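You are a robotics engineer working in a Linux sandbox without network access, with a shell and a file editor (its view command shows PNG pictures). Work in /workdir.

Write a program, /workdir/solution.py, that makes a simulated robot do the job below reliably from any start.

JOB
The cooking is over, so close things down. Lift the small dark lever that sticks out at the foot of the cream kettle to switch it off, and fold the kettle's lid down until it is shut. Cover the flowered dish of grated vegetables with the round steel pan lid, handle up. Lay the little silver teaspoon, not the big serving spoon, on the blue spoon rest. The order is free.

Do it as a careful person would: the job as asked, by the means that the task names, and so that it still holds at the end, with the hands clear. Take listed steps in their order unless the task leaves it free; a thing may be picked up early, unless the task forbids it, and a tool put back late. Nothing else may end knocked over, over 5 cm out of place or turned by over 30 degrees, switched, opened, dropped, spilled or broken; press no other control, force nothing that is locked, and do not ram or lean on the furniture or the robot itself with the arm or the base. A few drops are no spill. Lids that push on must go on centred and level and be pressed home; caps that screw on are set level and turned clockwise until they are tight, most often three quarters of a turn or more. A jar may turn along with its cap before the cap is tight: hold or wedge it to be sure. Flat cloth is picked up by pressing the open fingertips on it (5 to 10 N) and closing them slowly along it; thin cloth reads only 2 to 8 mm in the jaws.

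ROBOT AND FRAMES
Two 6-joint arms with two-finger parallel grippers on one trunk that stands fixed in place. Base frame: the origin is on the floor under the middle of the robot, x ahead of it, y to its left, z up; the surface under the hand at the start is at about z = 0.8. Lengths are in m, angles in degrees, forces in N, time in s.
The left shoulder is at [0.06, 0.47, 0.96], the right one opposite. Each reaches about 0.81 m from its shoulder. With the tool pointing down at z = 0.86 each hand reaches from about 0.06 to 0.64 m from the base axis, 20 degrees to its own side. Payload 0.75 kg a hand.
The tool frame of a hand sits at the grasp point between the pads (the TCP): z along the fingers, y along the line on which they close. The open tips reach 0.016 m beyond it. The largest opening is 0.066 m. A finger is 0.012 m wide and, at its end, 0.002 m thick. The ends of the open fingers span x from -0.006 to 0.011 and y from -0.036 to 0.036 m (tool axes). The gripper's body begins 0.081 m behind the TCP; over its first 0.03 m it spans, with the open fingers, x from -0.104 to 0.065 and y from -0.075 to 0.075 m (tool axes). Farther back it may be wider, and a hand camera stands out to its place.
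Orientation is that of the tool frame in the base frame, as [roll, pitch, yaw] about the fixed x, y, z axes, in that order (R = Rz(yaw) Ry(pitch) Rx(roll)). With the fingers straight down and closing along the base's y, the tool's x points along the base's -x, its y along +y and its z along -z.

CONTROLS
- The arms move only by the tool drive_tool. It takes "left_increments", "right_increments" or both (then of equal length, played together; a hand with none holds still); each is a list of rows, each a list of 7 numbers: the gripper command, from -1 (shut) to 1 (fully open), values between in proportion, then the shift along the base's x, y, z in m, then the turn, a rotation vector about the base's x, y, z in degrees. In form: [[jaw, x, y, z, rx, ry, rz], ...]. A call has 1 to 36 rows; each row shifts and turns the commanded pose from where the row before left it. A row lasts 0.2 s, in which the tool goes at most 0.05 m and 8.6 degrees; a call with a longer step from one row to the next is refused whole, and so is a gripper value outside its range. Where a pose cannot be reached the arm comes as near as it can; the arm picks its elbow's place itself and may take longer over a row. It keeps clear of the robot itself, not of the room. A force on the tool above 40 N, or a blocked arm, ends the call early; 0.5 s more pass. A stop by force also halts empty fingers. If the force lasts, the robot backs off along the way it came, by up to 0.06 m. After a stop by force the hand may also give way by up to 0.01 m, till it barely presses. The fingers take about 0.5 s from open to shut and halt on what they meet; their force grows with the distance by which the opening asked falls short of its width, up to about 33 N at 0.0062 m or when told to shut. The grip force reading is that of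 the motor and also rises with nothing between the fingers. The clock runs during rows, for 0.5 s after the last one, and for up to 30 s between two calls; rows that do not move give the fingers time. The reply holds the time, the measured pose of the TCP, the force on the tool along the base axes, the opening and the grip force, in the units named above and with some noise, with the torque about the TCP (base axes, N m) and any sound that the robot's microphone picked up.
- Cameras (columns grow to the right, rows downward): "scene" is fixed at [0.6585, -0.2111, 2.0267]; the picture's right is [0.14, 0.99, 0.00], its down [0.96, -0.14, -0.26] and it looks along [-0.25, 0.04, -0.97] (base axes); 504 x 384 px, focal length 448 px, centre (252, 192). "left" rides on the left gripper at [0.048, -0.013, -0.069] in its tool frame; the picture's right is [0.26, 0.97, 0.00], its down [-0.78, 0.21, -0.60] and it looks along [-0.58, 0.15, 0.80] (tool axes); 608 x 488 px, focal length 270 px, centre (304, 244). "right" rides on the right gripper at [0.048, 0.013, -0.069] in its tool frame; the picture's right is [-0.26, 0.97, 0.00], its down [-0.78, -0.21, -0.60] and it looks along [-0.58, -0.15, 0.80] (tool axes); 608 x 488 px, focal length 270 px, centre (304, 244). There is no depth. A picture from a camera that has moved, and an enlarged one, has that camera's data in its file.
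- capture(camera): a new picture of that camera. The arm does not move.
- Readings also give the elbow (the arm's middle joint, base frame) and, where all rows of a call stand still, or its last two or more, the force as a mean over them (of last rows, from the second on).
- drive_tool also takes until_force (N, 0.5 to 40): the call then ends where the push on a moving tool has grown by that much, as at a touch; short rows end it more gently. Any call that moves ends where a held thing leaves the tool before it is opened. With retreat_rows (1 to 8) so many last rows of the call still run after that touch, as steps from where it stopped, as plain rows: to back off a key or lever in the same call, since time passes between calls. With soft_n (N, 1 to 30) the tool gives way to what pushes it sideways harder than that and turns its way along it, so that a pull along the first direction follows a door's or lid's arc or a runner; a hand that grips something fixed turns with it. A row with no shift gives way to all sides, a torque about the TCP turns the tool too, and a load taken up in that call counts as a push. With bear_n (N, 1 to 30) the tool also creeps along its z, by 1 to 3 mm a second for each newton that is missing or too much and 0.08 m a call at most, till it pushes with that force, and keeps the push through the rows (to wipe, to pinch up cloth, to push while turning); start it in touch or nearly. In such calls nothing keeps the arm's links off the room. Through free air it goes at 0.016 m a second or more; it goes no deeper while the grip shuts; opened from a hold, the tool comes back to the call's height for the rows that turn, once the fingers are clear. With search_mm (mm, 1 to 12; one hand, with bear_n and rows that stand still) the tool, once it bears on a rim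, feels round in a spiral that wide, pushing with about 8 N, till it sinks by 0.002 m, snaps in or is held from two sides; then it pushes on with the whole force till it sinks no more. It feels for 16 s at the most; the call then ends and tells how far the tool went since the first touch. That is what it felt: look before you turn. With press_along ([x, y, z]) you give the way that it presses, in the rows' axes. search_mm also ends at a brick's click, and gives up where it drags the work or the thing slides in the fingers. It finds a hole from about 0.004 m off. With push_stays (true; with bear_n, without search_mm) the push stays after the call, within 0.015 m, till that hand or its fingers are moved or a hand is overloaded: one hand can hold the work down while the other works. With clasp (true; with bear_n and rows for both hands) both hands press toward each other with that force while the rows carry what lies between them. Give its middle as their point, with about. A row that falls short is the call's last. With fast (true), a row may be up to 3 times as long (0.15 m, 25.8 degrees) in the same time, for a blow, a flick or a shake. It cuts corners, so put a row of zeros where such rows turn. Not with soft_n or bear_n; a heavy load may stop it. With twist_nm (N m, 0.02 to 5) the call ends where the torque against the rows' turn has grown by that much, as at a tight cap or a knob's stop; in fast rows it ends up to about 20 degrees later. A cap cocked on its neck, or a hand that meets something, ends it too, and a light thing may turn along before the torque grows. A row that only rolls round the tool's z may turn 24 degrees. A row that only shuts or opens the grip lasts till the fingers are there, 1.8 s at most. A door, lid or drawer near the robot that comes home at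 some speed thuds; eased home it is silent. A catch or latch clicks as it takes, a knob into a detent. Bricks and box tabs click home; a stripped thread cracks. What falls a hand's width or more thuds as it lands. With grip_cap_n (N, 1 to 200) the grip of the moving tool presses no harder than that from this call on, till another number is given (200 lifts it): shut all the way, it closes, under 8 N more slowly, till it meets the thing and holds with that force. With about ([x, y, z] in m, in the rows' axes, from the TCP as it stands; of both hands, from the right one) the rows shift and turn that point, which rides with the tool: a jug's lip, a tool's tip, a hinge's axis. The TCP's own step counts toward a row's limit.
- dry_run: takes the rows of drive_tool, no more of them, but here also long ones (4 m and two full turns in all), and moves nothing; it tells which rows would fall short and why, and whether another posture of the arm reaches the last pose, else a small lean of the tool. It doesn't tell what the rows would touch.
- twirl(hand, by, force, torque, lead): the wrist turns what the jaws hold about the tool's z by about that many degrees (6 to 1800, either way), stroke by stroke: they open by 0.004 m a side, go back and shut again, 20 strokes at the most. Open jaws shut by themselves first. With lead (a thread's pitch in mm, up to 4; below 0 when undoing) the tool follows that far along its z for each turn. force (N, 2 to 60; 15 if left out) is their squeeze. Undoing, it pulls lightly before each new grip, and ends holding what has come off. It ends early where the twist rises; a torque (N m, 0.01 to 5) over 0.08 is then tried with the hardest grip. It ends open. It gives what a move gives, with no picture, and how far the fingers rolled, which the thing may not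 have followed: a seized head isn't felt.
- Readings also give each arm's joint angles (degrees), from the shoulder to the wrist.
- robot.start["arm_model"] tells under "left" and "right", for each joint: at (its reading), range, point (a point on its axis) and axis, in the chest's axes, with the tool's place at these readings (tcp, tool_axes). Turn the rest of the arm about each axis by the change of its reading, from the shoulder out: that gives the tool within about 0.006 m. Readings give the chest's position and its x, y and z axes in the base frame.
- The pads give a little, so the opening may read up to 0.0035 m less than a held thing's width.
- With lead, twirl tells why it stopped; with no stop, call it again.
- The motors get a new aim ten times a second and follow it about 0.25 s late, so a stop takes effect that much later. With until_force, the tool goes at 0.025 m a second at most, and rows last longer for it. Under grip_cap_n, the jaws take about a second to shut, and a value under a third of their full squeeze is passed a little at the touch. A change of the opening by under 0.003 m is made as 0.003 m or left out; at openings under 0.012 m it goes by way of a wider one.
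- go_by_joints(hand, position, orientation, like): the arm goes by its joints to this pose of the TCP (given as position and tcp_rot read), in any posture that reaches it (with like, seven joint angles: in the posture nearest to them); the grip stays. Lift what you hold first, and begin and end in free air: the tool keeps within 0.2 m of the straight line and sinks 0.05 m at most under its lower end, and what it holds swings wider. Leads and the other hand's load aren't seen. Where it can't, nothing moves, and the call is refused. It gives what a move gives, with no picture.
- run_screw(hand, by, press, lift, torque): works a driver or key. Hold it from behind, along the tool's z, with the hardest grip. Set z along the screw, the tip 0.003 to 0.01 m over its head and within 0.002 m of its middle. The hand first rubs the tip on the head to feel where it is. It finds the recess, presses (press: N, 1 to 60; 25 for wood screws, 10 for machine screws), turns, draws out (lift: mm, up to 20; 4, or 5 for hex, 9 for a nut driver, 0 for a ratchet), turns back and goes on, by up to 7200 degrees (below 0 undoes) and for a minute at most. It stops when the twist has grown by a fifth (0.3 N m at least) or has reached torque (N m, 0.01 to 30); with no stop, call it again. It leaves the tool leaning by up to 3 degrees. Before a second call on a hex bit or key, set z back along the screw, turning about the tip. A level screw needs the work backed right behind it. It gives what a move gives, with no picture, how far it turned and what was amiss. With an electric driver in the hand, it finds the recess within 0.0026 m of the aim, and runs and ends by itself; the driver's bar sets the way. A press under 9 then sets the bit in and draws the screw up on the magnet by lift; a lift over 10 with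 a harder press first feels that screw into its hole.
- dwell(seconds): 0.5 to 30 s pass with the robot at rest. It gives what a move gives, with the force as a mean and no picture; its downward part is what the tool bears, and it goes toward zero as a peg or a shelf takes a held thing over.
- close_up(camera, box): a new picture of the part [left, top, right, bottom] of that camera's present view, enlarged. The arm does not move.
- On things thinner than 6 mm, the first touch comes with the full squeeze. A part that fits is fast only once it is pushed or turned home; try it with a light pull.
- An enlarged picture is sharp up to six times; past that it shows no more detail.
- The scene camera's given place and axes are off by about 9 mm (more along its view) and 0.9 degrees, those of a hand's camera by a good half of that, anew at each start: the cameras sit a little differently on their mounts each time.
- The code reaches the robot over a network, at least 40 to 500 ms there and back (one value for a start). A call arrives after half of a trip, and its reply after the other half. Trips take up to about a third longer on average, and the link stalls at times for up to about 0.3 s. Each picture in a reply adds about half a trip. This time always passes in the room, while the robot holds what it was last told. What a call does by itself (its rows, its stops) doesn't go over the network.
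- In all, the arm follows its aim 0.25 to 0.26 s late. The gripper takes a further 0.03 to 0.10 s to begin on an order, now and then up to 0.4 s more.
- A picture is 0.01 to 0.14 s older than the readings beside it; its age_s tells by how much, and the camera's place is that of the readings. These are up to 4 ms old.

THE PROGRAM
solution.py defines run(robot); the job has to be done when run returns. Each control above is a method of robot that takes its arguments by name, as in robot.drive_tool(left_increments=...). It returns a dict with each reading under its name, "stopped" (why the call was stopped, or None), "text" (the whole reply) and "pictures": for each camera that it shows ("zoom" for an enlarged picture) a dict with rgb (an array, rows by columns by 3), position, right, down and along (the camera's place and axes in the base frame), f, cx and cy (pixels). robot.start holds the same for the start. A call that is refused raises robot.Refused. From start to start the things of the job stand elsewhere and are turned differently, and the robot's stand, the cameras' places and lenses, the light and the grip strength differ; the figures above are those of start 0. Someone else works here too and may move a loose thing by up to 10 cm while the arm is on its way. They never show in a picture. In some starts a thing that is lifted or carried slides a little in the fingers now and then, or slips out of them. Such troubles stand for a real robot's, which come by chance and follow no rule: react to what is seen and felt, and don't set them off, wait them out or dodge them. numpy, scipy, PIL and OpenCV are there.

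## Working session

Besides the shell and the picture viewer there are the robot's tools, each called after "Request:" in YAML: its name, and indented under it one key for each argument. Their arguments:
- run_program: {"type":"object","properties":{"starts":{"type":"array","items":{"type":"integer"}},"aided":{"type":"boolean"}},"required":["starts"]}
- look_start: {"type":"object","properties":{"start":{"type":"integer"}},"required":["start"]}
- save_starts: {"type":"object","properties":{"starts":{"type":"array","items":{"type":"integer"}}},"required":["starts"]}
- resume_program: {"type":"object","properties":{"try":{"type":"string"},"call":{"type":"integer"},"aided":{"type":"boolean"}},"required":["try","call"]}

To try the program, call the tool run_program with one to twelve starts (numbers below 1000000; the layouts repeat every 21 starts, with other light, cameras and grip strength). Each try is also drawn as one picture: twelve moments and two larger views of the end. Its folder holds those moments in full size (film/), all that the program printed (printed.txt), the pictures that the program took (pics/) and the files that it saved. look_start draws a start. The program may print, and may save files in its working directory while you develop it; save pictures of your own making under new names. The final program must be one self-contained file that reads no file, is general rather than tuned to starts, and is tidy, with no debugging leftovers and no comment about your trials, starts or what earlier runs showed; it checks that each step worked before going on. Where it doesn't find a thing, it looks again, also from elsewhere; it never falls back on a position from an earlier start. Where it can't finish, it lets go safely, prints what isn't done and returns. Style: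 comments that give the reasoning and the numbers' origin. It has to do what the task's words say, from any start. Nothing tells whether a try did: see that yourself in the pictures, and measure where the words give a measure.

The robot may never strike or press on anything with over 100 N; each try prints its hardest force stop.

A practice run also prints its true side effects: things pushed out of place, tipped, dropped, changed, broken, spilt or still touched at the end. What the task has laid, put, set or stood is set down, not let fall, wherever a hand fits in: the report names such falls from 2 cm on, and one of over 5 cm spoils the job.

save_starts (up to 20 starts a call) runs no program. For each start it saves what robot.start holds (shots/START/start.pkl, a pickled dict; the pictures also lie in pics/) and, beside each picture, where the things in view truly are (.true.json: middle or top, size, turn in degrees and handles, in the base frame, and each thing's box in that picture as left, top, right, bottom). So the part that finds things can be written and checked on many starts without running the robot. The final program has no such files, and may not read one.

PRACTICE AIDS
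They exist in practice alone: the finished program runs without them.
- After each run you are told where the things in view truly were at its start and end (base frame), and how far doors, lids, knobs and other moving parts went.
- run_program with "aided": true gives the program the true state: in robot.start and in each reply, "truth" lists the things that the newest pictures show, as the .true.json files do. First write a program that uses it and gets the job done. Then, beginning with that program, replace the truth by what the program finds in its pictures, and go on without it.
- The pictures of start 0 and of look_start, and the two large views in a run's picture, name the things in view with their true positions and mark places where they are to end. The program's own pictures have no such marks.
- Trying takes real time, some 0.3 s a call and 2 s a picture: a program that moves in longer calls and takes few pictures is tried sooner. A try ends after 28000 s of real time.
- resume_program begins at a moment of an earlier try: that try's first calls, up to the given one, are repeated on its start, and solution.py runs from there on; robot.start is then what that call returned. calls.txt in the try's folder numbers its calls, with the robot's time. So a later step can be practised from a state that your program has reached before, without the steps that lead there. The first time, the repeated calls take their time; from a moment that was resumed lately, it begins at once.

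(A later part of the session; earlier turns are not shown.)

Request:
run_program:
  starts: [1,3,4,5,9,20,11,16]
  aided: true

```text
start 1: the program ran to its end; ended at 249 s after 117 calls; force stops 0; side effects: none; picture: runs/020_start1/film.png
truly, at the start (base frame, m): kettle switch middle [0.344, 0.075, 0.829], turned to 14.0 degrees (shut 0.0, open 14.0); kettle lid middle [0.441, 0.077, 1.072], turned to 81.7 degrees (shut 0.0, open 82.0); steel pan lid middle [0.66, -0.082, 0.817], turned -90.0 degrees; flowered bowl middle [0.426, -0.12, 0.825], turned 92.0 degrees; teaspoon middle [0.294, -0.045, 0.807], turned -83.0 degrees; spoon rest middle [0.369, -0.384, 0.814], turned 138.0 degrees; place mat middle [0.362, 0.655, 0.803], turned -90.0 degrees; kettle middle [0.44, 0.099, 0.914], turned -90.0 degrees
truly, at the end (base frame, m): kettle switch middle [0.346, 0.076, 0.838], turned to 0.0 degrees (shut 0.0, open 14.0); kettle lid middle [0.444, 0.128, 1.015], turned to -0.0 degrees (shut 0.0, open 82.0); steel pan lid middle [0.425, -0.119, 0.862], turned -66.0 degrees; flowered bowl middle [0.426, -0.12, 0.825], turned 92.0 degrees; teaspoon middle [0.365, -0.374, 0.818], turned 137.0 degrees; spoon rest middle [0.369, -0.384, 0.814], turned 138.0 degrees; place mat middle [0.362, 0.655, 0.803], turned -90.0 degrees
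truly, parts that move: kettle switch turns from 0 (shut) to 14 (open) degrees: 14 at the start, -0 to 14 on the way, 0 at the end; kettle lid turns from 0 (shut) to 82 (open) degrees: 81.7 at the start, -0 to 81.9 on the way, -0 at the end; small plate knob turns from 0 (shut) to -250 (open) degrees: -0 at the start, -0 to -0 on the way, -0 at the end; utensil drawer slides from 0 (shut) to 330 (open) mm: 0 at the start, 0 to 0 on the way, 0 at the end; large plate knob turns from 0 (shut) to -250 (open) degrees: -0 at the start, -0 to -0 on the way, -0 at the end
hidden {'lid', 'spoon'}
seek {} missing {'spoon', 'lid'}
seek {} missing {'spoon', 'lid'}
seek {'spoon': [0.296, -0.038, 0.8]} missing {'lid'}
seek {} missing {'lid'}
seek {} missing {'lid'}
calls 117 pics 50 cpu 64

start 3: the program ran to its end; ended at 282 s after 181 calls; force stops 0; side effects: none; picture: runs/020_start3/film.png
truly, at the start (base frame, m): kettle switch middle [0.394, -0.025, 0.829], turned to 14.0 degrees (shut 0.0, open 14.0); kettle lid middle [0.491, -0.023, 1.072], turned to 81.7 degrees (shut 0.0, open 82.0); steel pan lid middle [0.71, -0.182, 0.817], turned -90.0 degrees; flowered bowl middle [0.51, -0.2, 0.825], turned -90.0 degrees; teaspoon middle [0.314, -0.176, 0.807], turned -99.0 degrees; spoon rest middle [0.422, -0.421, 0.814], turned 79.0 degrees; place mat middle [0.412, 0.555, 0.803], turned -90.0 degrees; kettle middle [0.49, -0.001, 0.914], turned -90.0 degrees
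truly, at the end (base frame, m): kettle switch middle [0.398, -0.023, 0.838], turned to 0.0 degrees (shut 0.0, open 14.0); kettle lid middle [0.495, 0.029, 1.015], turned to -0.0 degrees (shut 0.0, open 82.0); steel pan lid middle [0.51, -0.199, 0.862], turned -84.0 degrees; flowered bowl middle [0.511, -0.2, 0.825], turned -90.0 degrees; teaspoon middle [0.428, -0.421, 0.817], turned 79.0 degrees; spoon rest middle [0.422, -0.421, 0.814], turned 79.0 degrees; place mat middle [0.412, 0.555, 0.803], turned -90.0 degrees
truly, parts that move: kettle switch turns from 0 (shut) to 14 (open) degrees: 14 at the start, 0 to 14 on the way, 0 at the end; kettle lid turns from 0 (shut) to 82 (open) degrees: 81.7 at the start, -0 to 81.8 on the way, -0 at the end; small plate knob turns from 0 (shut) to -250 (open) degrees: -0 at the start, -0 to -0 on the way, -0 at the end; large plate knob turns from 0 (shut) to -250 (open) degrees: -0 at the start, -0 to -0 on the way, -0 at the end
hidden {'dish', 'rest'}
seek {'rest': [0.423, -0.415, 0.8]} missing {'dish'}
seek {'dish': [0.513, -0.192, 0.8]} missing set()
the teaspoon on the rest: the spoon is no longer where it was
the dish covered: stopped in row 5 (right hand): the held thing left the tool
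calls 181 pics 98 cpu 84

start 4: the program ran to its end; ended at 220 s after 122 calls; force stops 0; side effects: none; picture: runs/020_start4/film.png
truly, at the start (base frame, m): kettle switch middle [0.344, 0.025, 0.829], turned to 14.0 degrees (shut 0.0, open 14.0); kettle lid middle [0.441, 0.027, 1.072], turned to 81.7 degrees (shut 0.0, open 82.0); steel pan lid middle [0.66, -0.132, 0.817], turned -90.0 degrees; flowered bowl middle [0.46, -0.15, 0.825], turned -90.0 degrees; teaspoon middle [0.25, -0.14, 0.807], turned -102.0 degrees; spoon rest middle [0.388, -0.375, 0.814], turned 78.0 degrees; place mat middle [0.362, 0.605, 0.803], turned -90.0 degrees; kettle middle [0.44, 0.048, 0.914], turned -90.0 degrees
truly, at the end (base frame, m): kettle switch middle [0.347, 0.027, 0.838], turned to 0.0 degrees (shut 0.0, open 14.0); kettle lid middle [0.445, 0.078, 1.015], turned to -0.0 degrees (shut 0.0, open 82.0); steel pan lid middle [0.462, -0.15, 0.862], turned -88.0 degrees; flowered bowl middle [0.46, -0.15, 0.825], turned -90.0 degrees; teaspoon middle [0.393, -0.372, 0.817], turned 77.0 degrees; spoon rest middle [0.388, -0.375, 0.814], turned 78.0 degrees; place mat middle [0.362, 0.605, 0.803], turned -90.0 degrees
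truly, parts that move: kettle switch turns from 0 (shut) to 14 (open) degrees: 14 at the start, -0 to 14 on the way, 0 at the end; kettle lid turns from 0 (shut) to 82 (open) degrees: 81.7 at the start, -0 to 81.9 on the way, -0 at the end; small plate knob turns from 0 (shut) to -250 (open) degrees: -0 at the start, -0 to -0 on the way, -0 at the end; large plate knob turns from 0 (shut) to -250 (open) degrees: -0 at the start, -0 to -0 on the way, -0 at the end
hidden {'spoon'}
seek {} missing {'spoon'}
seek {} missing {'spoon'}
seek {'spoon': [0.244, -0.135, 0.8]} missing set()
calls 122 pics 60 cpu 61

start 5: the program ran to its end; ended at 209 s after 115 calls; force stops 0; side effects: none; picture: runs/020_start5/film.png
truly, at the start (base frame, m): kettle switch middle [0.344, 0.025, 0.829], turned to 14.0 degrees (shut 0.0, open 14.0); kettle lid middle [0.441, 0.027, 1.072], turned to 81.7 degrees (shut 0.0, open 82.0); steel pan lid middle [0.66, -0.132, 0.817], turned -90.0 degrees; flowered bowl middle [0.46, -0.15, 0.825], turned -90.0 degrees; teaspoon middle [0.247, -0.137, 0.807], turned -82.0 degrees; spoon rest middle [0.33, -0.399, 0.814], turned 122.0 degrees; place mat middle [0.362, 0.605, 0.803], turned -90.0 degrees; kettle middle [0.44, 0.048, 0.914], turned -90.0 degrees
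truly, at the end (base frame, m): kettle switch middle [0.347, 0.028, 0.838], turned to 0.0 degrees (shut 0.0, open 14.0); kettle lid middle [0.445, 0.079, 1.015], turned to -0.0 degrees (shut 0.0, open 82.0); steel pan lid middle [0.459, -0.151, 0.862], turned -84.0 degrees; flowered bowl middle [0.46, -0.15, 0.825], turned -90.0 degrees; teaspoon middle [0.331, -0.389, 0.817], turned 122.0 degrees; spoon rest middle [0.33, -0.399, 0.814], turned 122.0 degrees; place mat middle [0.362, 0.605, 0.803], turned -90.0 degrees
truly, parts that move: kettle switch turns from 0 (shut) to 14 (open) degrees: 14 at the start, 0 to 14 on the way, 0 at the end; kettle lid turns from 0 (shut) to 82 (open) degrees: 81.7 at the start, -0 to 81.9 on the way, -0 at the end; small plate knob turns from 0 (shut) to -250 (open) degrees: -0 at the start, -0 to -0 on the way, -0 at the end
hidden {'dish', 'rest'}
seek {'rest': [0.299, -0.396, 0.8]} missing {'dish'}
seek {} missing {'dish'}
seek {'dish': [0.429, -0.148, 0.8]} missing set()
calls 115 pics 58 cpu 62

start 9: the program ran to its end; ended at 234 s after 140 calls; force stops 0; side effects: none; picture: runs/020_start9/film.png
truly, at the start (base frame, m): kettle switch middle [0.344, 0.075, 0.829], turned to 14.0 degrees (shut 0.0, open 14.0); kettle lid middle [0.441, 0.077, 1.072], turned to 81.7 degrees (shut 0.0, open 82.0); steel pan lid middle [0.66, -0.082, 0.817], turned -90.0 degrees; flowered bowl middle [0.46, -0.1, 0.825], turned -90.0 degrees; teaspoon middle [0.246, -0.001, 0.807], turned 95.0 degrees; spoon rest middle [0.351, -0.258, 0.814], turned 177.0 degrees; place mat middle [0.362, 0.655, 0.803], turned -90.0 degrees
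truly, at the end (base frame, m): kettle switch middle [0.346, 0.077, 0.838], turned to 0.0 degrees (shut 0.0, open 14.0); kettle lid middle [0.443, 0.128, 1.015], turned to -0.0 degrees (shut 0.0, open 82.0); steel pan lid middle [0.46, -0.1, 0.862], turned -67.0 degrees; flowered bowl middle [0.46, -0.1, 0.825], turned -90.0 degrees; teaspoon middle [0.343, -0.25, 0.817], turned 178.0 degrees; spoon rest middle [0.351, -0.258, 0.814], turned 177.0 degrees; place mat middle [0.362, 0.655, 0.803], turned -90.0 degrees
truly, parts that move: kettle switch turns from 0 (shut) to 14 (open) degrees: 14 at the start, 0 to 14 on the way, 0 at the end; kettle lid turns from 0 (shut) to 82 (open) degrees: 81.7 at the start, -0 to 81.9 on the way, -0 at the end; small plate knob turns from 0 (shut) to -250 (open) degrees: -0 at the start, -0 to -0 on the way, -0 at the end; utensil drawer slides from 0 (shut) to 330 (open) mm: 0 at the start, 0 to 0 on the way, 0 at the end; large plate knob turns from 0 (shut) to -250 (open) degrees: -0 at the start, -0 to -0 on the way, -0 at the end
hidden {'lid'}
seek {} missing {'lid'}
seek {} missing {'lid'}
seek {} missing {'lid'}
seek {} missing {'lid'}
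seek {} missing {'lid'}
calls 140 pics 77 cpu 79

start 20: the program ran to its end; ended at 223 s after 120 calls; force stops 0; side effects: none; picture: runs/020_start20/film.png
truly, at the start (base frame, m): kettle switch middle [0.344, 0.025, 0.829], turned to 14.0 degrees (shut 0.0, open 14.0); kettle lid middle [0.441, 0.027, 1.072], turned to 81.7 degrees (shut 0.0, open 82.0); steel pan lid middle [0.66, -0.132, 0.817], turned -90.0 degrees; flowered bowl middle [0.46, -0.15, 0.825], turned -90.0 degrees; teaspoon middle [0.265, -0.093, 0.807], turned -117.0 degrees; spoon rest middle [0.315, -0.442, 0.814], turned 33.0 degrees; place mat middle [0.362, 0.605, 0.803], turned -90.0 degrees; kettle middle [0.44, 0.049, 0.914], turned -90.0 degrees
truly, at the end (base frame, m): kettle switch middle [0.345, 0.026, 0.838], turned to 0.0 degrees (shut 0.0, open 14.0); kettle lid middle [0.443, 0.078, 1.015], turned to -0.0 degrees (shut 0.0, open 82.0); steel pan lid middle [0.46, -0.148, 0.862], turned -68.0 degrees; flowered bowl middle [0.46, -0.15, 0.825], turned -90.0 degrees; teaspoon middle [0.325, -0.443, 0.817], turned 33.0 degrees; spoon rest middle [0.315, -0.442, 0.814], turned 33.0 degrees; place mat middle [0.362, 0.605, 0.803], turned -90.0 degrees
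truly, parts that move: kettle switch turns from 0 (shut) to 14 (open) degrees: 14 at the start, -0 to 14 on the way, 0 at the end; kettle lid turns from 0 (shut) to 82 (open) degrees: 81.7 at the start, -0 to 81.9 on the way, -0 at the end; small plate knob turns from 0 (shut) to -250 (open) degrees: -0 at the start, -0 to -0 on the way, -0 at the end
hidden {'lid'}
seek {} missing {'lid'}
seek {'lid': [0.663, -0.116, 0.8]} missing set()
calls 120 pics 59 cpu 61

start 11: the program ran to its end; ended at 217 s after 116 calls; force stops 0; side effects: none; picture: runs/020_start11/film.png
truly, at the start (base frame, m): kettle switch middle [0.394, -0.025, 0.829], turned to 14.0 degrees (shut 0.0, open 14.0); kettle lid middle [0.491, -0.023, 1.072], turned to 81.7 degrees (shut 0.0, open 82.0); steel pan lid middle [0.71, -0.182, 0.817], turned -90.0 degrees; flowered bowl middle [0.51, -0.2, 0.825], turned -90.0 degrees; teaspoon middle [0.331, -0.186, 0.807], turned 152.0 degrees; spoon rest middle [0.334, -0.374, 0.814], turned -95.0 degrees; place mat middle [0.412, 0.555, 0.803], turned -90.0 degrees; kettle middle [0.49, -0.001, 0.914], turned -90.0 degrees
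truly, at the end (base frame, m): kettle switch middle [0.397, -0.022, 0.838], turned to 0.0 degrees (shut 0.0, open 14.0); kettle lid middle [0.494, 0.029, 1.015], turned to -0.0 degrees (shut 0.0, open 82.0); steel pan lid middle [0.509, -0.199, 0.862], turned -84.0 degrees; flowered bowl middle [0.51, -0.2, 0.825], turned -90.0 degrees; teaspoon middle [0.326, -0.381, 0.817], turned -96.0 degrees; spoon rest middle [0.334, -0.374, 0.814], turned -95.0 degrees; place mat middle [0.412, 0.555, 0.803], turned -90.0 degrees
truly, parts that move: kettle switch turns from 0 (shut) to 14 (open) degrees: 14 at the start, -0 to 14 on the way, 0 at the end; kettle lid turns from 0 (shut) to 82 (open) degrees: 81.7 at the start, -0 to 81.9 on the way, -0 at the end; small plate knob turns from 0 (shut) to -250 (open) degrees: -0 at the start, -0 to -0 on the way, -0 at the end
hidden {'lid', 'spoon'}
seek {'spoon': [0.336, -0.181, 0.8]} missing {'lid'}
seek {'lid': [0.716, -0.173, 0.8]} missing set()
calls 116 pics 57 cpu 58

start 16: the program ran to its end; ended at 238 s after 118 calls; force stops 0; side effects: none; picture: runs/020_start16/film.png
truly, at the start (base frame, m): kettle switch middle [0.344, 0.025, 0.829], turned to 14.0 degrees (shut 0.0, open 14.0); kettle lid middle [0.441, 0.027, 1.072], turned to 81.7 degrees (shut 0.0, open 82.0); steel pan lid middle [0.66, -0.132, 0.817], turned -90.0 degrees; flowered bowl middle [0.46, -0.15, 0.825], turned -90.0 degrees; teaspoon middle [0.306, -0.17, 0.807], turned 80.0 degrees; spoon rest middle [0.354, -0.361, 0.814], turned -1.0 degrees; place mat middle [0.362, 0.605, 0.803], turned -90.0 degrees; kettle middle [0.44, 0.049, 0.914], turned -90.0 degrees
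truly, at the end (base frame, m): kettle switch middle [0.345, 0.027, 0.838], turned to 0.0 degrees (shut 0.0, open 14.0); kettle lid middle [0.443, 0.078, 1.015], turned to -0.0 degrees (shut 0.0, open 82.0); steel pan lid middle [0.459, -0.148, 0.862], turned -87.0 degrees; flowered bowl middle [0.46, -0.15, 0.825], turned -90.0 degrees; teaspoon middle [0.361, -0.369, 0.817], turned -1.0 degrees; spoon rest middle [0.354, -0.361, 0.814], turned -1.0 degrees; place mat middle [0.362, 0.605, 0.803], turned -90.0 degrees
truly, parts that move: kettle switch turns from 0 (shut) to 14 (open) degrees: 14 at the start, 0 to 14 on the way, 0 at the end; kettle lid turns from 0 (shut) to 82 (open) degrees: 81.7 at the start, -0 to 81.9 on the way, -0 at the end; small plate knob turns from 0 (shut) to -250 (open) degrees: -0 at the start, -0 to -0 on the way, -0 at the end; large plate knob turns from 0 (shut) to -250 (open) degrees: -0 at the start, -0 to -0 on the way, -0 at the end
hidden {'dish', 'rest'}
seek {'rest': [0.357, -0.361, 0.8]} missing {'dish'}
seek {'dish': [0.46, -0.155, 0.8]} missing set()
calls 118 pics 59 cpu 61
```

```bash
cd /workdir; ls; ls dev dev/src; wc -l dev/src/*.py; cat dev/build.sh
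```

```text
__pycache__
dev
pics
runs
shots
solution.py
start0
tmp
dev:
build.sh
e1.py
e2.py
e3.py
e4.py
explib.py
k0.py
ld.py
lib.py
mont.py
spy.py
src
t_0.py
t_1.py
t_data.py
t_drop.py
t_k.py
t_seek.py
t_st.py
v0.py

dev/src:
00_head.py
10_geom.py
20_map.py
25_scene.py
30_arm.py
40_find.py
42_solid.py
45_kettle.py
50_job.py
60_steps.py
   31 dev/src/00_head.py
  152 dev/src/10_geom.py
  130 dev/src/20_map.py
   32 dev/src/25_scene.py
  277 dev/src/30_arm.py
  373 dev/src/40_find.py
   61 dev/src/42_solid.py
   97 dev/src/45_kettle.py
  267 dev/src/50_job.py
  421 dev/src/60_steps.py
 1841 total
#!/bin/bash
# build.sh [test file]: solution.py = sources (+ logger and a test driver while developing)
cd /workdir
cat dev/src/*.py > dev/lib.py
if [ -n "$1" ]; then cat dev/lib.py "$@" dev/spy.py > solution.py; else grep -v '# DEV$' dev/lib.py > solution.py; fi
python3 -m py_compile solution.py && wc -l solution.py
```

```bash
cd /workdir; cat dev/src/00_head.py dev/src/10_geom.py dev/src/20_map.py
```

```text
"""Close the kitchen down: teaspoon on its rest, kettle off and shut, pan lid on the dish.

Everything is measured in one frame: the counter as the scene camera shows it.  The hand
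camera finds its own place in that frame by matching the wood grain, which calibrates the
arm to about a millimetre.  The right arm does all the work.  Lengths are in m.
"""
import collections
import contextlib
import copy
import functools
import itertools

import cv2
import numpy as np
from scipy.ndimage import map_coordinates
from scipy.optimize import least_squares, minimize
from scipy.spatial import cKDTree

TOP = 0.8                                    # height of the counter, from the task
UP = np.array([0.0, 0.0, 1.0])
FULL_OPENING = 0.066
# In the tool's axes.  The task gives the camera's place and the reach of the tips; their
# middle lies 0.0043 m along x, by the fingers' outline in the hand camera.
TIP = np.array([0.0043, 0.0, 0.016])
MOUNT = np.array([0.048, 0.013, -0.0685])


class Trouble(Exception):
    """A step did not work out; the message says how."""


# ---------------------------------------------------------------- geometry

def turn(vector):
    """Rotation matrix of a rotation vector in radians."""
    return cv2.Rodrigues(np.asarray(vector, float))[0]


def turn_vector(matrix):
    """Rotation vector of a rotation matrix; exact for small turns too."""
    half = np.array([matrix[2, 1] - matrix[1, 2], matrix[0, 2] - matrix[2, 0],
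                     matrix[1, 0] - matrix[0, 1]]) / 2
    return half if np.trace(matrix) > 2.9999 else cv2.Rodrigues(matrix)[0].ravel()


def upright(matrix):
    """The nearest true rotation to axes that were given rounded."""
    u, _, vt = np.linalg.svd(matrix)
    return u @ vt


def heading(degrees):
    """Level unit vector in that direction."""
    return np.array([np.cos(np.radians(degrees)), np.sin(np.radians(degrees)), 0.0])


def bearing(vector):
    return float(np.degrees(np.arctan2(vector[1], vector[0])))


def wrap(degrees, period=360):
    return (degrees + period / 2) % period - period / 2


def gap(a, b):
    """Distance between two places, seen from above."""
    return float(np.hypot(a[0] - b[0], a[1] - b[1]))


def at_height(place, z):
    return np.array([place[0], place[1], z])


def circle(centre, radius, count=72):
    angles = np.linspace(0, 2 * np.pi, count, endpoint=False)
    return centre + radius * np.stack([np.cos(angles), np.sin(angles), 0 * angles], -1)


def grid(centre, reach, step):
    """Level raster round a centre; its rows run along x and its columns along y."""
    x, y = (np.arange(-round(r / step), round(r / step) + 1) * step
            for r in np.broadcast_to(reach, 2))
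    return centre + np.stack(np.broadcast_arrays(x[:, None], y[None, :], 0.0), -1)


def hand_pose(tip, yaw, lean=0.0, toward=None):
    """A pose of the hand as six numbers between which one can interpolate.

    They are the place of the fingertips, the lean as a level vector in degrees and the
    yaw, which is not wrapped, so that it also says which way round the wrist turns.  The
    fingers close across the yaw; the camera is on the side away from it.
    """
    return np.r_[tip, lean * heading(yaw if toward is None else toward)[:2], yaw]


def hand_axes(pose):
    lean = turn(np.radians([pose[4], -pose[3], 0]))
    return lean @ turn(np.radians(pose[5]) * UP) @ np.diag([-1.0, 1.0, -1.0])


def pose_of(tip, axes, rough_yaw):
    """The pose with these tool axes whose yaw is within half a turn of the rough one."""
    pose = hand_pose(tip, 0, np.degrees(np.arccos(np.clip(-axes[2, 2], -1, 1))), bearing(axes[:, 2]))
    closing = hand_axes(pose).T @ axes[:, 1]
    pose[5] = rough_yaw + wrap(bearing([closing[1], closing[0]]) - rough_yaw)
    return pose


def shifted(pose, shift):
    return pose + np.r_[shift, 0, 0, 0]


def backed(pose, distance):
    """The pose drawn back along the fingers."""
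    return shifted(pose, -distance * hand_axes(pose)[:, 2])


def between(poses, speed):
    """A pose for each row of 0.2 s along straight lines through the poses."""
    rows = []
    for a, b in zip(poses, poses[1:]):
        # 6 degrees leave room for the friction's share under a row's 8.6.
        count = np.ceil(max(np.linalg.norm((b - a)[:3]) / (0.2 * speed), np.linalg.norm((b - a)[3:]) / 6, 1))
        rows += list(np.linspace(a, b, int(count) + 1)[1:])
    return np.array(rows)


def blur(image, sigma):
    return cv2.GaussianBlur(image, (0, 0), sigma)


def pick(image, pixels):
    """Values of a one-channel image at (column, row) places of any shape."""
    return map_coordinates(image, [pixels[..., 1], pixels[..., 0]], order=1, mode='nearest')


class View:
    """A picture with its camera's place.  'free' is 0 where the fingers hide the room."""

    def __init__(self, picture):
        self.rgb = np.asarray(picture['rgb'], np.float32)
        self.focal = float(picture['f'])
        self.centre = np.array([picture['cx'], picture['cy']], float) - 0.5
        self.place = np.array(picture['position'], float)
        self.axes = upright(np.column_stack([picture[k] for k in ('right', 'down', 'along')]))
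        self.free = np.ones(self.rgb.shape[:2], np.float32)

    def moved(self, place, axes):
        other = copy.copy(self)
        other.place, other.axes = place, axes
        return other

    def without(self, *solids):
        """The view with these convex solids masked out."""
        other = copy.copy(self)
        other.free = self.free.copy()
        for solid in solids:
            cv2.fillConvexPoly(other.free, cv2.convexHull(np.int32(self.project(solid))), 0)
        return other

    def project(self, points):
        local = (np.asarray(points, float) - self.place) @ self.axes
        return self.centre + self.focal * local[..., :2] / np.maximum(local[..., 2:], 1e-3)

    def rays(self, pixels):
        flat = (np.asarray(pixels, float) - self.centre) / self.focal
        return np.concatenate([flat, np.ones(flat.shape[:-1] + (1,))], -1) @ self.axes.T

    def on_level(self, pixels, z):
        rays = self.rays(pixels)
        return self.place + rays * (z - self.place[2]) / rays[..., 2:]

    def sample(self, image, points):
        """The image's values where these points show; 0 outside the picture."""
        pixels = self.project(points).astype(np.float32)
        table = pixels if pixels.ndim == 3 else pixels[None]
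        values = cv2.remap(image, table, None, cv2.INTER_LINEAR)
        return values if pixels.ndim == 3 else values[0]

    def sees(self, points):
        return self.sample(self.free, points) > 0.99


# ---------------------------------------------------------------- the counter as a map

def wood(view):
    """1 where the picture shows bare counter: its red is 1.4 to 1.8 times its green."""
    red, green, blue = np.moveaxis(blur(view.rgb, 1) + 2, -1, 0)
    return ((red > 1.22 * green) & (red > 1.3 * blue) & (red > 30)) * view.free


def grain(view, points, margin):
    """The wood's grain on a raster, coarse and fine, and where the raster shows wood.

    Red minus blue is free of the white glare, which differs between cameras.  Each band
    is scaled to the same contrast everywhere, so that exposure does not matter.
    """
    bare = cv2.erode(wood(view), np.ones((margin, margin)), borderValue=0)
    mask = (view.sample(bare, points) > 0.99).astype(np.float32)
    tone = np.log(np.maximum(view.rgb[..., 0] - view.rgb[..., 2], 0) + 8)
    tone = view.sample(tone, points)

    def mean(values, sigma):
        return blur(values * mask, sigma) / np.maximum(blur(mask, sigma), 1e-3)

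    def band(small, large):
        detail = mean(tone, small) - mean(tone, large)
        return mask * detail / np.sqrt(mean(detail ** 2, 2 * large) + 1e-4)

    return band(2.2, 12), band(1, 6), mask


class CounterMap:
    """The grain of the counter from above, in which a hand camera can find its place."""

    STEP = 0.0015

    def __init__(self, views, centre, reach):
        points = grid(centre, reach, self.STEP)
        self.corner = points[0, 0]
        self.coarse, self.fine, self.mask = np.zeros((3,) + points.shape[:2], np.float32)
        for view in views:
            inside = cv2.erode(view.sees(points).astype(np.uint8), np.ones((7, 7))) > 0
            for layer, part in zip((self.coarse, self.fine, self.mask), grain(view, points, 3)):
                layer[inside] = part[inside]

    def read(self, layer, points):
        cells = ((points - self.corner)[..., 1::-1] / self.STEP).astype(np.float32)
        table = cells if cells.ndim == 3 else cells[None]
        return cv2.remap(layer, table, None, cv2.INTER_LINEAR).reshape(points.shape[:-1])

    def patch(self, view):
        """The grain that a hand camera sees, out to where its view gets too flat."""
        below = at_height(view.place, TOP)
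        reach = min(2.4 * (view.place[2] - TOP), 0.45)
        points = grid(below, reach, self.STEP)
        coarse, fine, mask = grain(view, points, 7)
        mask *= np.linalg.norm(points - below, axis=-1) < reach
        return points, coarse * mask, fine * mask, mask

    def candidates(self, view, points, values, mask, tilt, shift):
        """The best few camera poses within that tilt (degrees) and shift, by correlation."""
        step = 3 * self.STEP
        cells = np.argwhere(mask > 0)
        (top, left), (bottom, right) = cells.min(0), cells.max(0)
        box = np.array([[left, top], [right, top], [right, bottom], [left, bottom]])
        marks = np.vstack([points[box[:, 1], box[:, 0]], points[mask > 0].mean(0)])
        centre = marks[:4].mean(0)
        raster = grid(centre, (marks[2] - centre)[:2], step)
        ground = self.read(self.coarse, grid(centre, (marks[2] - centre)[:2] + shift, step))
        slack = (np.array(ground.shape) - raster.shape[:2]) / 2
        found = []
        for angles in itertools.product(np.arange(-tilt, tilt + 1, 2.0), repeat=3):
            if np.linalg.norm(angles) > 1.15 * tilt:
                continue
            tipped = turn(np.radians(angles))
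            rays = (marks - view.place) @ tipped.T
            landed = view.place + rays * (TOP - view.place[2]) / rays[:, 2:]
            back = marks[4] - landed[4]
            corners = (landed[:4] + back - raster[0, 0])[:, 1::-1] / step
            warp = cv2.getPerspectiveTransform(np.float32(box), np.float32(corners))
            piece = cv2.warpPerspective(values, warp, raster.shape[1::-1])
            _, peak, _, (column, row) = cv2.minMaxLoc(cv2.matchTemplate(ground, piece, cv2.TM_CCORR))
            offset = back + np.r_[([row, column] - slack) * step, 0]
            found.append((peak / np.sqrt(np.sum(piece ** 2) + 1),
                          view.moved(view.place + offset, tipped @ view.axes)))
        return [guess for _, guess in sorted(found, key=lambda f: -f[0])[:6]]

    def align(self, view, rays, values, mask, layer):
        """Gauss-Newton fit of the camera's pose to one layer; rays are in its own axes."""
        skip = 1 + int(np.sqrt(mask.sum() / 8000))
        chosen = mask[::skip, ::skip] > 0
        rays, values = rays[::skip, ::skip][chosen], values[::skip, ::skip][chosen]
        if len(values) < 200:
            return 0.0, view, None
        slopes = [cv2.Sobel(layer, cv2.CV_32F, *d, scale=1 / 8 / self.STEP) for d in ((0, 1), (1, 0))]
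        for _ in range(12):
            arms = rays @ view.axes.T
            arms *= (TOP - view.place[2]) / np.minimum(arms[:, 2:], -1e-3)
            points = view.place + arms
            mapped, known = self.read(layer, points), self.read(self.mask, points) > 0.99
            slope = np.column_stack([self.read(s, points) for s in slopes])
            slope = np.column_stack([slope, -np.sum(slope * arms[:, :2], 1) / arms[:, 2]])
            jacobian = np.column_stack([slope, np.cross(arms, slope)])
            weight = known / (1 + ((values - mapped) / 0.7) ** 2)
            normal = jacobian.T @ (jacobian * weight[:, None])
            step = 1.3 * np.linalg.solve(normal + np.diag([1e4] * 3 + [1e2] * 3),
                                         jacobian.T @ (weight * (values - mapped)))
            view = view.moved(view.place + step[:3], turn(step[3:]) @ view.axes)
        values, mapped = values[known], mapped[known]
        match = values @ mapped / np.sqrt((values @ values) * (mapped @ mapped) + 1e-9)
        # The blur ties some ten cells together, so only every tenth counts as news.
        return match * min(1, known.mean() / 0.7), view, normal * skip ** 2 / 10

    def locate(self, view, tilt, shift):
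        """(correlation, view at its true pose, information matrix of that pose)."""
        points, coarse, _, mask = self.patch(view)
        if mask.sum() < 2000:
            return 0.0, view, None
        rays = (points - view.place) @ view.axes
        guesses = self.candidates(view, points, coarse, mask, tilt, shift) if tilt else [view]
        result = max((self.align(g, rays, coarse, mask, self.coarse) for g in guesses),
                     key=lambda r: r[0])
        for sharp in (False, True):
            view = result[1]
            if result[0] < 0.3 or view.place[2] < TOP + 0.02:
                return 0.0, view, None
            points, coarse, fine, mask = self.patch(view)
            result = self.align(view, (points - view.place) @ view.axes, fine if sharp else coarse,
                                mask, self.fine if sharp else self.coarse)
        return result
```

```bash
cd /workdir; cat dev/src/25_scene.py dev/src/30_arm.py
```

```text
def scene_view(robot, centre, reach, detail):
    """The scene camera's view of a patch of the counter, pieced together from close-ups.

    'detail' is the size of a pixel on the counter.  Each close-up has an exposure of its
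    own, so each is scaled to the whole picture's.
    """
    whole = View(robot.capture(camera='scene')['pictures']['scene'])
    size = np.array(whole.rgb.shape[1::-1])
    wanted = whole.project(grid(centre, reach, 0.01)).reshape(-1, 2)
    wanted = np.clip(wanted, 0, size - 1)
    low, high = np.floor(wanted.min(0)), np.ceil(wanted.max(0)) + 1
    zoom = np.clip(np.linalg.norm(centre - whole.place) / whole.focal / detail, 1.2, 6)
    tile = np.round(size / zoom)
    view = copy.copy(whole)
    view.focal, view.centre = whole.focal * zoom, (whole.centre - low) * zoom
    columns, rows = np.int32((high - low) * zoom)
    points = view.place + view.rays(np.stack(np.meshgrid(np.arange(columns), np.arange(rows)), -1))
    view.rgb, view.free = whole.sample(whole.rgb, points), whole.sample(whole.free, points)
    counts = np.ceil(np.maximum((high - low - 4) / (tile - 4), 1)).astype(int)
    starts = [np.linspace(a, b - t, n) if n > 1 else [(a + b - t) / 2]
              for a, b, t, n in zip(low, high, tile, counts)]
    for corner in itertools.product(*starts):
        corner = np.clip(np.round(corner), 0, size - tile)
        if not np.all((wanted >= corner) & (wanted < corner + tile), 1).any():
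            continue
        box = [int(edge) for edge in np.r_[corner, corner + tile]]
        part = View(robot.close_up(camera='scene', box=box)['pictures']['zoom'])
        inside, pixels = part.sees(points), part.sample(part.rgb, points)
        view.rgb[inside] = pixels[inside] * view.rgb[inside].mean(0) / pixels[inside].mean(0)
    return view


# ---------------------------------------------------------------- the arm

def read_axes(reply):
    roll, pitch, yaw = np.radians(reply['right_tcp_rot'])
    return turn([0, 0, yaw]) @ turn([0, pitch, 0]) @ turn([roll, 0, 0])


class Chain:
    """Kinematics of the right arm as its readings have it, for the fingertips."""

    def __init__(self, start):
        model = start['arm_model']['right']
        self.used = [i for i, (low, high) in enumerate(model['range']) if high > low]
        chest, frame = np.array(start['chest position']), np.array(start['chest axes']).T
        self.zero = np.radians(model['at'])[self.used]
        self.limits = np.radians(model['range'])[self.used]
        self.points = chest + np.array(model['point'])[self.used] @ frame.T
        axes = np.array(model['axis'])[self.used] @ frame.T
        self.axes = axes / np.linalg.norm(axes, axis=1, keepdims=True)
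        self.tool = upright(frame @ np.array(model['tool_axes']).T)
        self.tip = chest + frame @ model['tcp'] + self.tool @ TIP
        self.shoulder = self.points[1]

    def forward(self, joints):
        """(tip, tool axes, points on the joints, axes of the joints)."""
        rotation, shift, points, axes = np.eye(3), np.zeros(3), [], []
        for point, axis, angle in zip(self.points, self.axes, joints - self.zero):
            points.append(rotation @ point + shift)
            axes.append(rotation @ axis)
            rotation = rotation @ turn(axis * angle)
            shift = points[-1] - rotation @ point
        return rotation @ self.tip + shift, rotation @ self.tool, np.array(points), np.array(axes)

    def inverse(self, tip, tool, joints):
        """Joints for that pose, by Newton steps from the given ones; None if out of reach."""
        for _ in range(40):
            place, axes, points, spins = self.forward(joints)
            miss = np.r_[tip - place, turn_vector(tool @ axes.T)]
            if np.abs(miss).max() < 2e-5:
                return joints
            jacobian = np.vstack([np.cross(spins, place - points).T, spins.T])
            step = np.linalg.solve(jacobian.T @ jacobian + 1e-6 * np.eye(6), jacobian.T @ miss)
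            joints = joints + step * min(1, 0.3 / np.abs(step).max())
        return None


def finger_edges(view, camera, opening):
    """Pixels along the outline of both fingertips, and the normals that point off them.

    The corners and slopes are those of the fingers in the hand camera's pictures.
    """
    along = np.linspace(0.1, 0.9, 12)[:, None]
    pixels, normals = [], []
    for side in (-1, 1):
        outer, near, far = np.array([[0.0092, side * (opening / 2 + 0.0024), TIP[2]],
                                     [0.0092, side * opening / 2, TIP[2]],
                                     [-0.0006, side * opening / 2, TIP[2]]])
        for a, b in ((outer + 0.03 * np.array([0.203, side * 0.43, -1]), outer), (near, far),
                     (far, far + 0.03 * np.array([-0.36, side * 0.1, -1]))):
            line = view.project(a + along * (b - a) - camera[..., None, :])
            run = line[..., -1:, :] - line[..., :1, :]
            run *= side / np.linalg.norm(run, axis=-1, keepdims=True)
            pixels.append(line)
            normals.append(np.broadcast_to(run[..., ::-1] * [-1, 1], line.shape))
    return np.concatenate(pixels, -2), np.concatenate(normals, -2)


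def find_mount(views, lens, opening):
    """Where the hand camera really sits, from the outline of the open fingers.

    The fingers are black and stay put, so the brightest of several views shows them
    against a light ground.  The mount may be a centimetre or more from the given one.
    """
    image = blur(np.max([v.rgb.max(-1) for v in views], 0), 1)
    view = views[0].moved(np.zeros(3), lens)
    offsets = np.arange(-0.015, 0.0151, 0.0015)
    trials = MOUNT + np.array(list(itertools.product(offsets, repeat=3)))
    pixels, normals = finger_edges(view, trials, opening)
    soft = np.log(blur(image, 2) + 15)
    inside, outside = pick(soft, pixels - 5 * normals), pick(soft, pixels + 5 * normals)
    mount = trials[np.argmax(np.mean(np.minimum(outside - inside, 0.7) - 0.5 * inside, 1))]
    for reach in (8, 4, 3):
        pixels, normals = finger_edges(view, mount, opening)
        across = np.arange(-reach, reach + 0.1, 0.25)
        probes = pixels[:, None] + across[:, None] * normals[:, None]
        rise = pick(image, probes + normals[:, None]) - pick(image, probes - normals[:, None])
        edges, clear = pixels + across[rise.argmax(1), None] * normals, rise.max(1) > 15
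        mount = least_squares(
            lambda m: np.r_[clear * np.sum((finger_edges(view, m, opening)[0] - edges) * normals, 1),
                            (m - MOUNT) / 0.01], mount, loss='soft_l1', x_scale=1e-3).x
    return mount


class Arm:
    """The right arm, moved and read in the frame of the counter's map."""

    # Spread of what is calibrated: six joint offsets (the task says 2 to 6 degrees at the
    # hand); the map's shift, turn and scale, from the scene camera's 9 mm and 0.9 degrees;
    # and the hand camera's turn on its mount, a good half of that.
    SPREAD = np.array([0.04] * 6 + [0.02] * 3 + [0.015] * 3 + [0.012] + [0.008] * 3)
    PIVOT = np.array([0.45, -0.2, TOP])

    def __init__(self, robot):
        self.robot = robot
        self.chain = Chain(robot.start)
        self.errors = np.zeros(len(self.SPREAD))
        self.sightings = []
        self.mount = MOUNT
        self.lens = read_axes(robot.start).T @ View(robot.start['pictures']['right']).axes
        self.play = np.zeros(6)
        self.order = FULL_OPENING
        self.note(robot.start)

    def note(self, reply):
        """Take over the readings; the pose is read finer than the joints, so refine them."""
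        self.reply = reply
        self.opening = reply['right_width']
        joints = np.radians(reply['right_joint angles'])[self.chain.used]
        axes = read_axes(reply)
        finer = self.chain.inverse(reply['right_position'] + axes @ TIP, axes, joints)
        self.joints = joints if finer is None or np.abs(finer - joints).max() > 0.05 else finer

    # -- where the hand truly is

    def in_map(self, points, errors=None):
        """Points of the base frame in the map."""
        errors = self.errors if errors is None else errors
        return self.PIVOT + errors[6:9] + (1 + errors[12]) * (points - self.PIVOT) @ turn(errors[9:12]).T

    def placed(self, joints, errors=None):
        """Tip and tool axes in the map at these readings."""
        errors = self.errors if errors is None else errors
        tip, axes, _, _ = self.chain.forward(joints + errors[:6])
        return self.in_map(tip, errors), turn(errors[9:12]) @ axes

    def camera(self, joints, errors=None):
        errors = self.errors if errors is None else errors
        tip, axes = self.placed(joints, errors)
        axes = axes @ turn(errors[13:])
        return tip + axes @ (self.mount - TIP), axes @ self.lens

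    def bones(self, joints):
        """Shoulder, elbow and wrist in the map."""
        return self.in_map(self.chain.forward(joints + self.errors[:6])[2][[1, 2, 4]])

    @property
    def tip(self):
        return self.placed(self.joints)[0]

    @property
    def pose(self):
        # The joints tell roughly how far round the hand is, beyond half a turn too.
        waist, _, _, forearm, wrist, roll = self.joints
        return pose_of(*self.placed(self.joints), np.degrees(waist - roll - forearm * np.cos(wrist)))

    def misfit(self, sighting, errors):
        joints, seen, whiten = sighting
        place, axes = self.camera(joints, errors)
        return whiten @ np.r_[place - seen.place, turn_vector(axes @ seen.axes.T)]

    def learn(self, joints, seen, information):
        """Fit the arm's errors to all poses at which the hand camera has found itself."""
        # No fit of rigid links is better than about 1 mm and a quarter of a degree.
        floor = np.diag([0.001] * 3 + [0.004] * 3) ** 2
        spread = np.linalg.inv(information + np.eye(6)) + floor
        self.sightings.append((joints, seen, np.linalg.inv(np.linalg.cholesky(spread))))
        self.errors = least_squares(
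            lambda e: np.concatenate([self.misfit(s, e) for s in self.sightings] + [e / self.SPREAD]),
            self.errors, x_scale=self.SPREAD, loss='soft_l1', f_scale=2.5).x

    def picture(self):
        """A new picture of the hand camera, at its calibrated pose and with the fingers masked."""
        view = View(self.robot.capture(camera='right')['pictures']['right'])
        wedges = [[[x, side * (self.opening / 2 + y), z]
                   for xs, ys, z in (((-0.003, 0.012), (-0.002, 0.005), 0.018),
                                     ((-0.03, 0.026), (-0.002, 0.036), -0.058))
                   for x in xs for y in ys] for side in (-1, 1)]
        return view.moved(self.mount, self.lens).without(*wedges).moved(*self.camera(self.joints))

    # -- planning

    def joints_for(self, pose, near):
        """Readings at which the hand has that pose, or None where the arm can't hold it."""
        errors = self.errors
        back = turn(errors[9:12]).T
        tip = self.PIVOT + back @ (pose[:3] - self.PIVOT - errors[6:9]) / (1 + errors[12])
        joints = self.chain.inverse(tip, back @ hand_axes(pose), near + errors[:6])
        if joints is None:
            return None
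        joints = joints - errors[:6]
        room = np.minimum(joints - self.chain.limits[:, 0], self.chain.limits[:, 1] - joints)
        return joints if room.min() > np.radians(3) else None

    def route(self, poses, joints=None):
        """Joints for each of a series of poses, or None if one is out of reach."""
        if joints is None:
            # Start from a middling posture: turned to the place, elbow up, hand down.
            way = bearing(poses[0][:3] - self.chain.shoulder)
            joints = np.radians([way, 20, 90, 0, 70, way - poses[0][5]])
        route = []
        for pose in poses:
            joints = self.joints_for(pose, joints)
            if joints is None:
                return None
            route.append(joints)
        return route

    # -- moving

    def friction(self, joints):
        """How far each joint trails its command; the shoulder's grows with its load."""
        reach = gap(self.chain.forward(joints)[0], self.chain.shoulder)
        return np.radians([0.12, 0.35 + 1.2 * reach, 0.42, 0.18, 0.18, 0.18])

    def commanded(self, joints):
        tip, axes, _, _ = self.chain.forward(joints + self.play)
        return tip - axes @ TIP, axes

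    def drive(self, rows, **options):
        try:
            reply = self.robot.drive_tool(right_increments=np.array(rows, float).tolist(), **options)
        except self.robot.Refused as refusal:
            raise Trouble('the move was refused: %s' % refusal)
        self.note(reply)
        if reply['stopped'] or 'out of reach' in reply['text']:
            self.play = np.zeros(6)
            raise Trouble((reply['stopped'] or 'the arm fell short').split(';')[0])

    def follow(self, route, extra=0.0, patience=2):
        """Drive through these readings, leading each joint by its friction.

        The rows start from where the hand is read to be, so whatever else holds it off
        its command (sag, a load) is carried along and needs no model.
        """
        jaw = 2 * self.order / FULL_OPENING - 1
        joints, rows = self.joints, []
        place, axes = self.commanded(joints)
        for goal in route:
            band = self.friction(goal)
            self.play = np.clip(self.play + 8 * (goal - joints) + extra, -band, band)
            joints = goal
            next_place, next_axes = self.commanded(joints + extra)
            step = np.r_[next_place - place, np.degrees(turn_vector(next_axes @ axes.T))]
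            parts = int(np.ceil(max(np.linalg.norm(step[:3]) / 0.048, np.linalg.norm(step[3:]) / 8.4, 1)))
            rows += [np.r_[jaw, step / parts]] * parts
            place, axes = next_place, next_axes
        rows.append(np.r_[jaw, np.zeros(6)])
        try:
            for first in range(0, len(rows), 36):
                self.drive(rows[first:first + 36])
        except Trouble as trouble:
            # With the elbow nearly straight, the joints' friction alone can read as 40 N.
            if not patience or 'force' not in str(trouble) or self.joints[2] > np.radians(70):
                raise
            reached = np.argmin(np.abs(route - self.joints).max(1))
            self.follow(route[reached:], patience=patience - 1)

    def move(self, *poses, speed=0.15, within=None):
        """Go through the poses; with 'within', creep on till the tips are that near."""
        route = self.route(between((self.pose,) + poses, speed), self.joints)
        if route is None:
            raise Trouble('the way is out of reach')
        self.follow(route)
        stuck = np.zeros(6, bool)
        for _ in range(5 if within else 0):
            if np.linalg.norm(self.tip - poses[-1][:3]) < within:
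                break
            before, miss = self.joints, route[-1] - self.joints
            # A joint that did not answer a small step is still inside its friction.
            self.follow(route[-1:], stuck * np.sign(miss) * np.radians(0.15))
            stuck = (np.abs(self.joints - before) < 0.3 * np.abs(miss)) & (np.abs(miss) > np.radians(0.1))

    def set_opening(self, opening, **options):
        self.order = opening
        self.drive([np.r_[2 * opening / FULL_OPENING - 1, np.zeros(6)]] * 2, **options)
```

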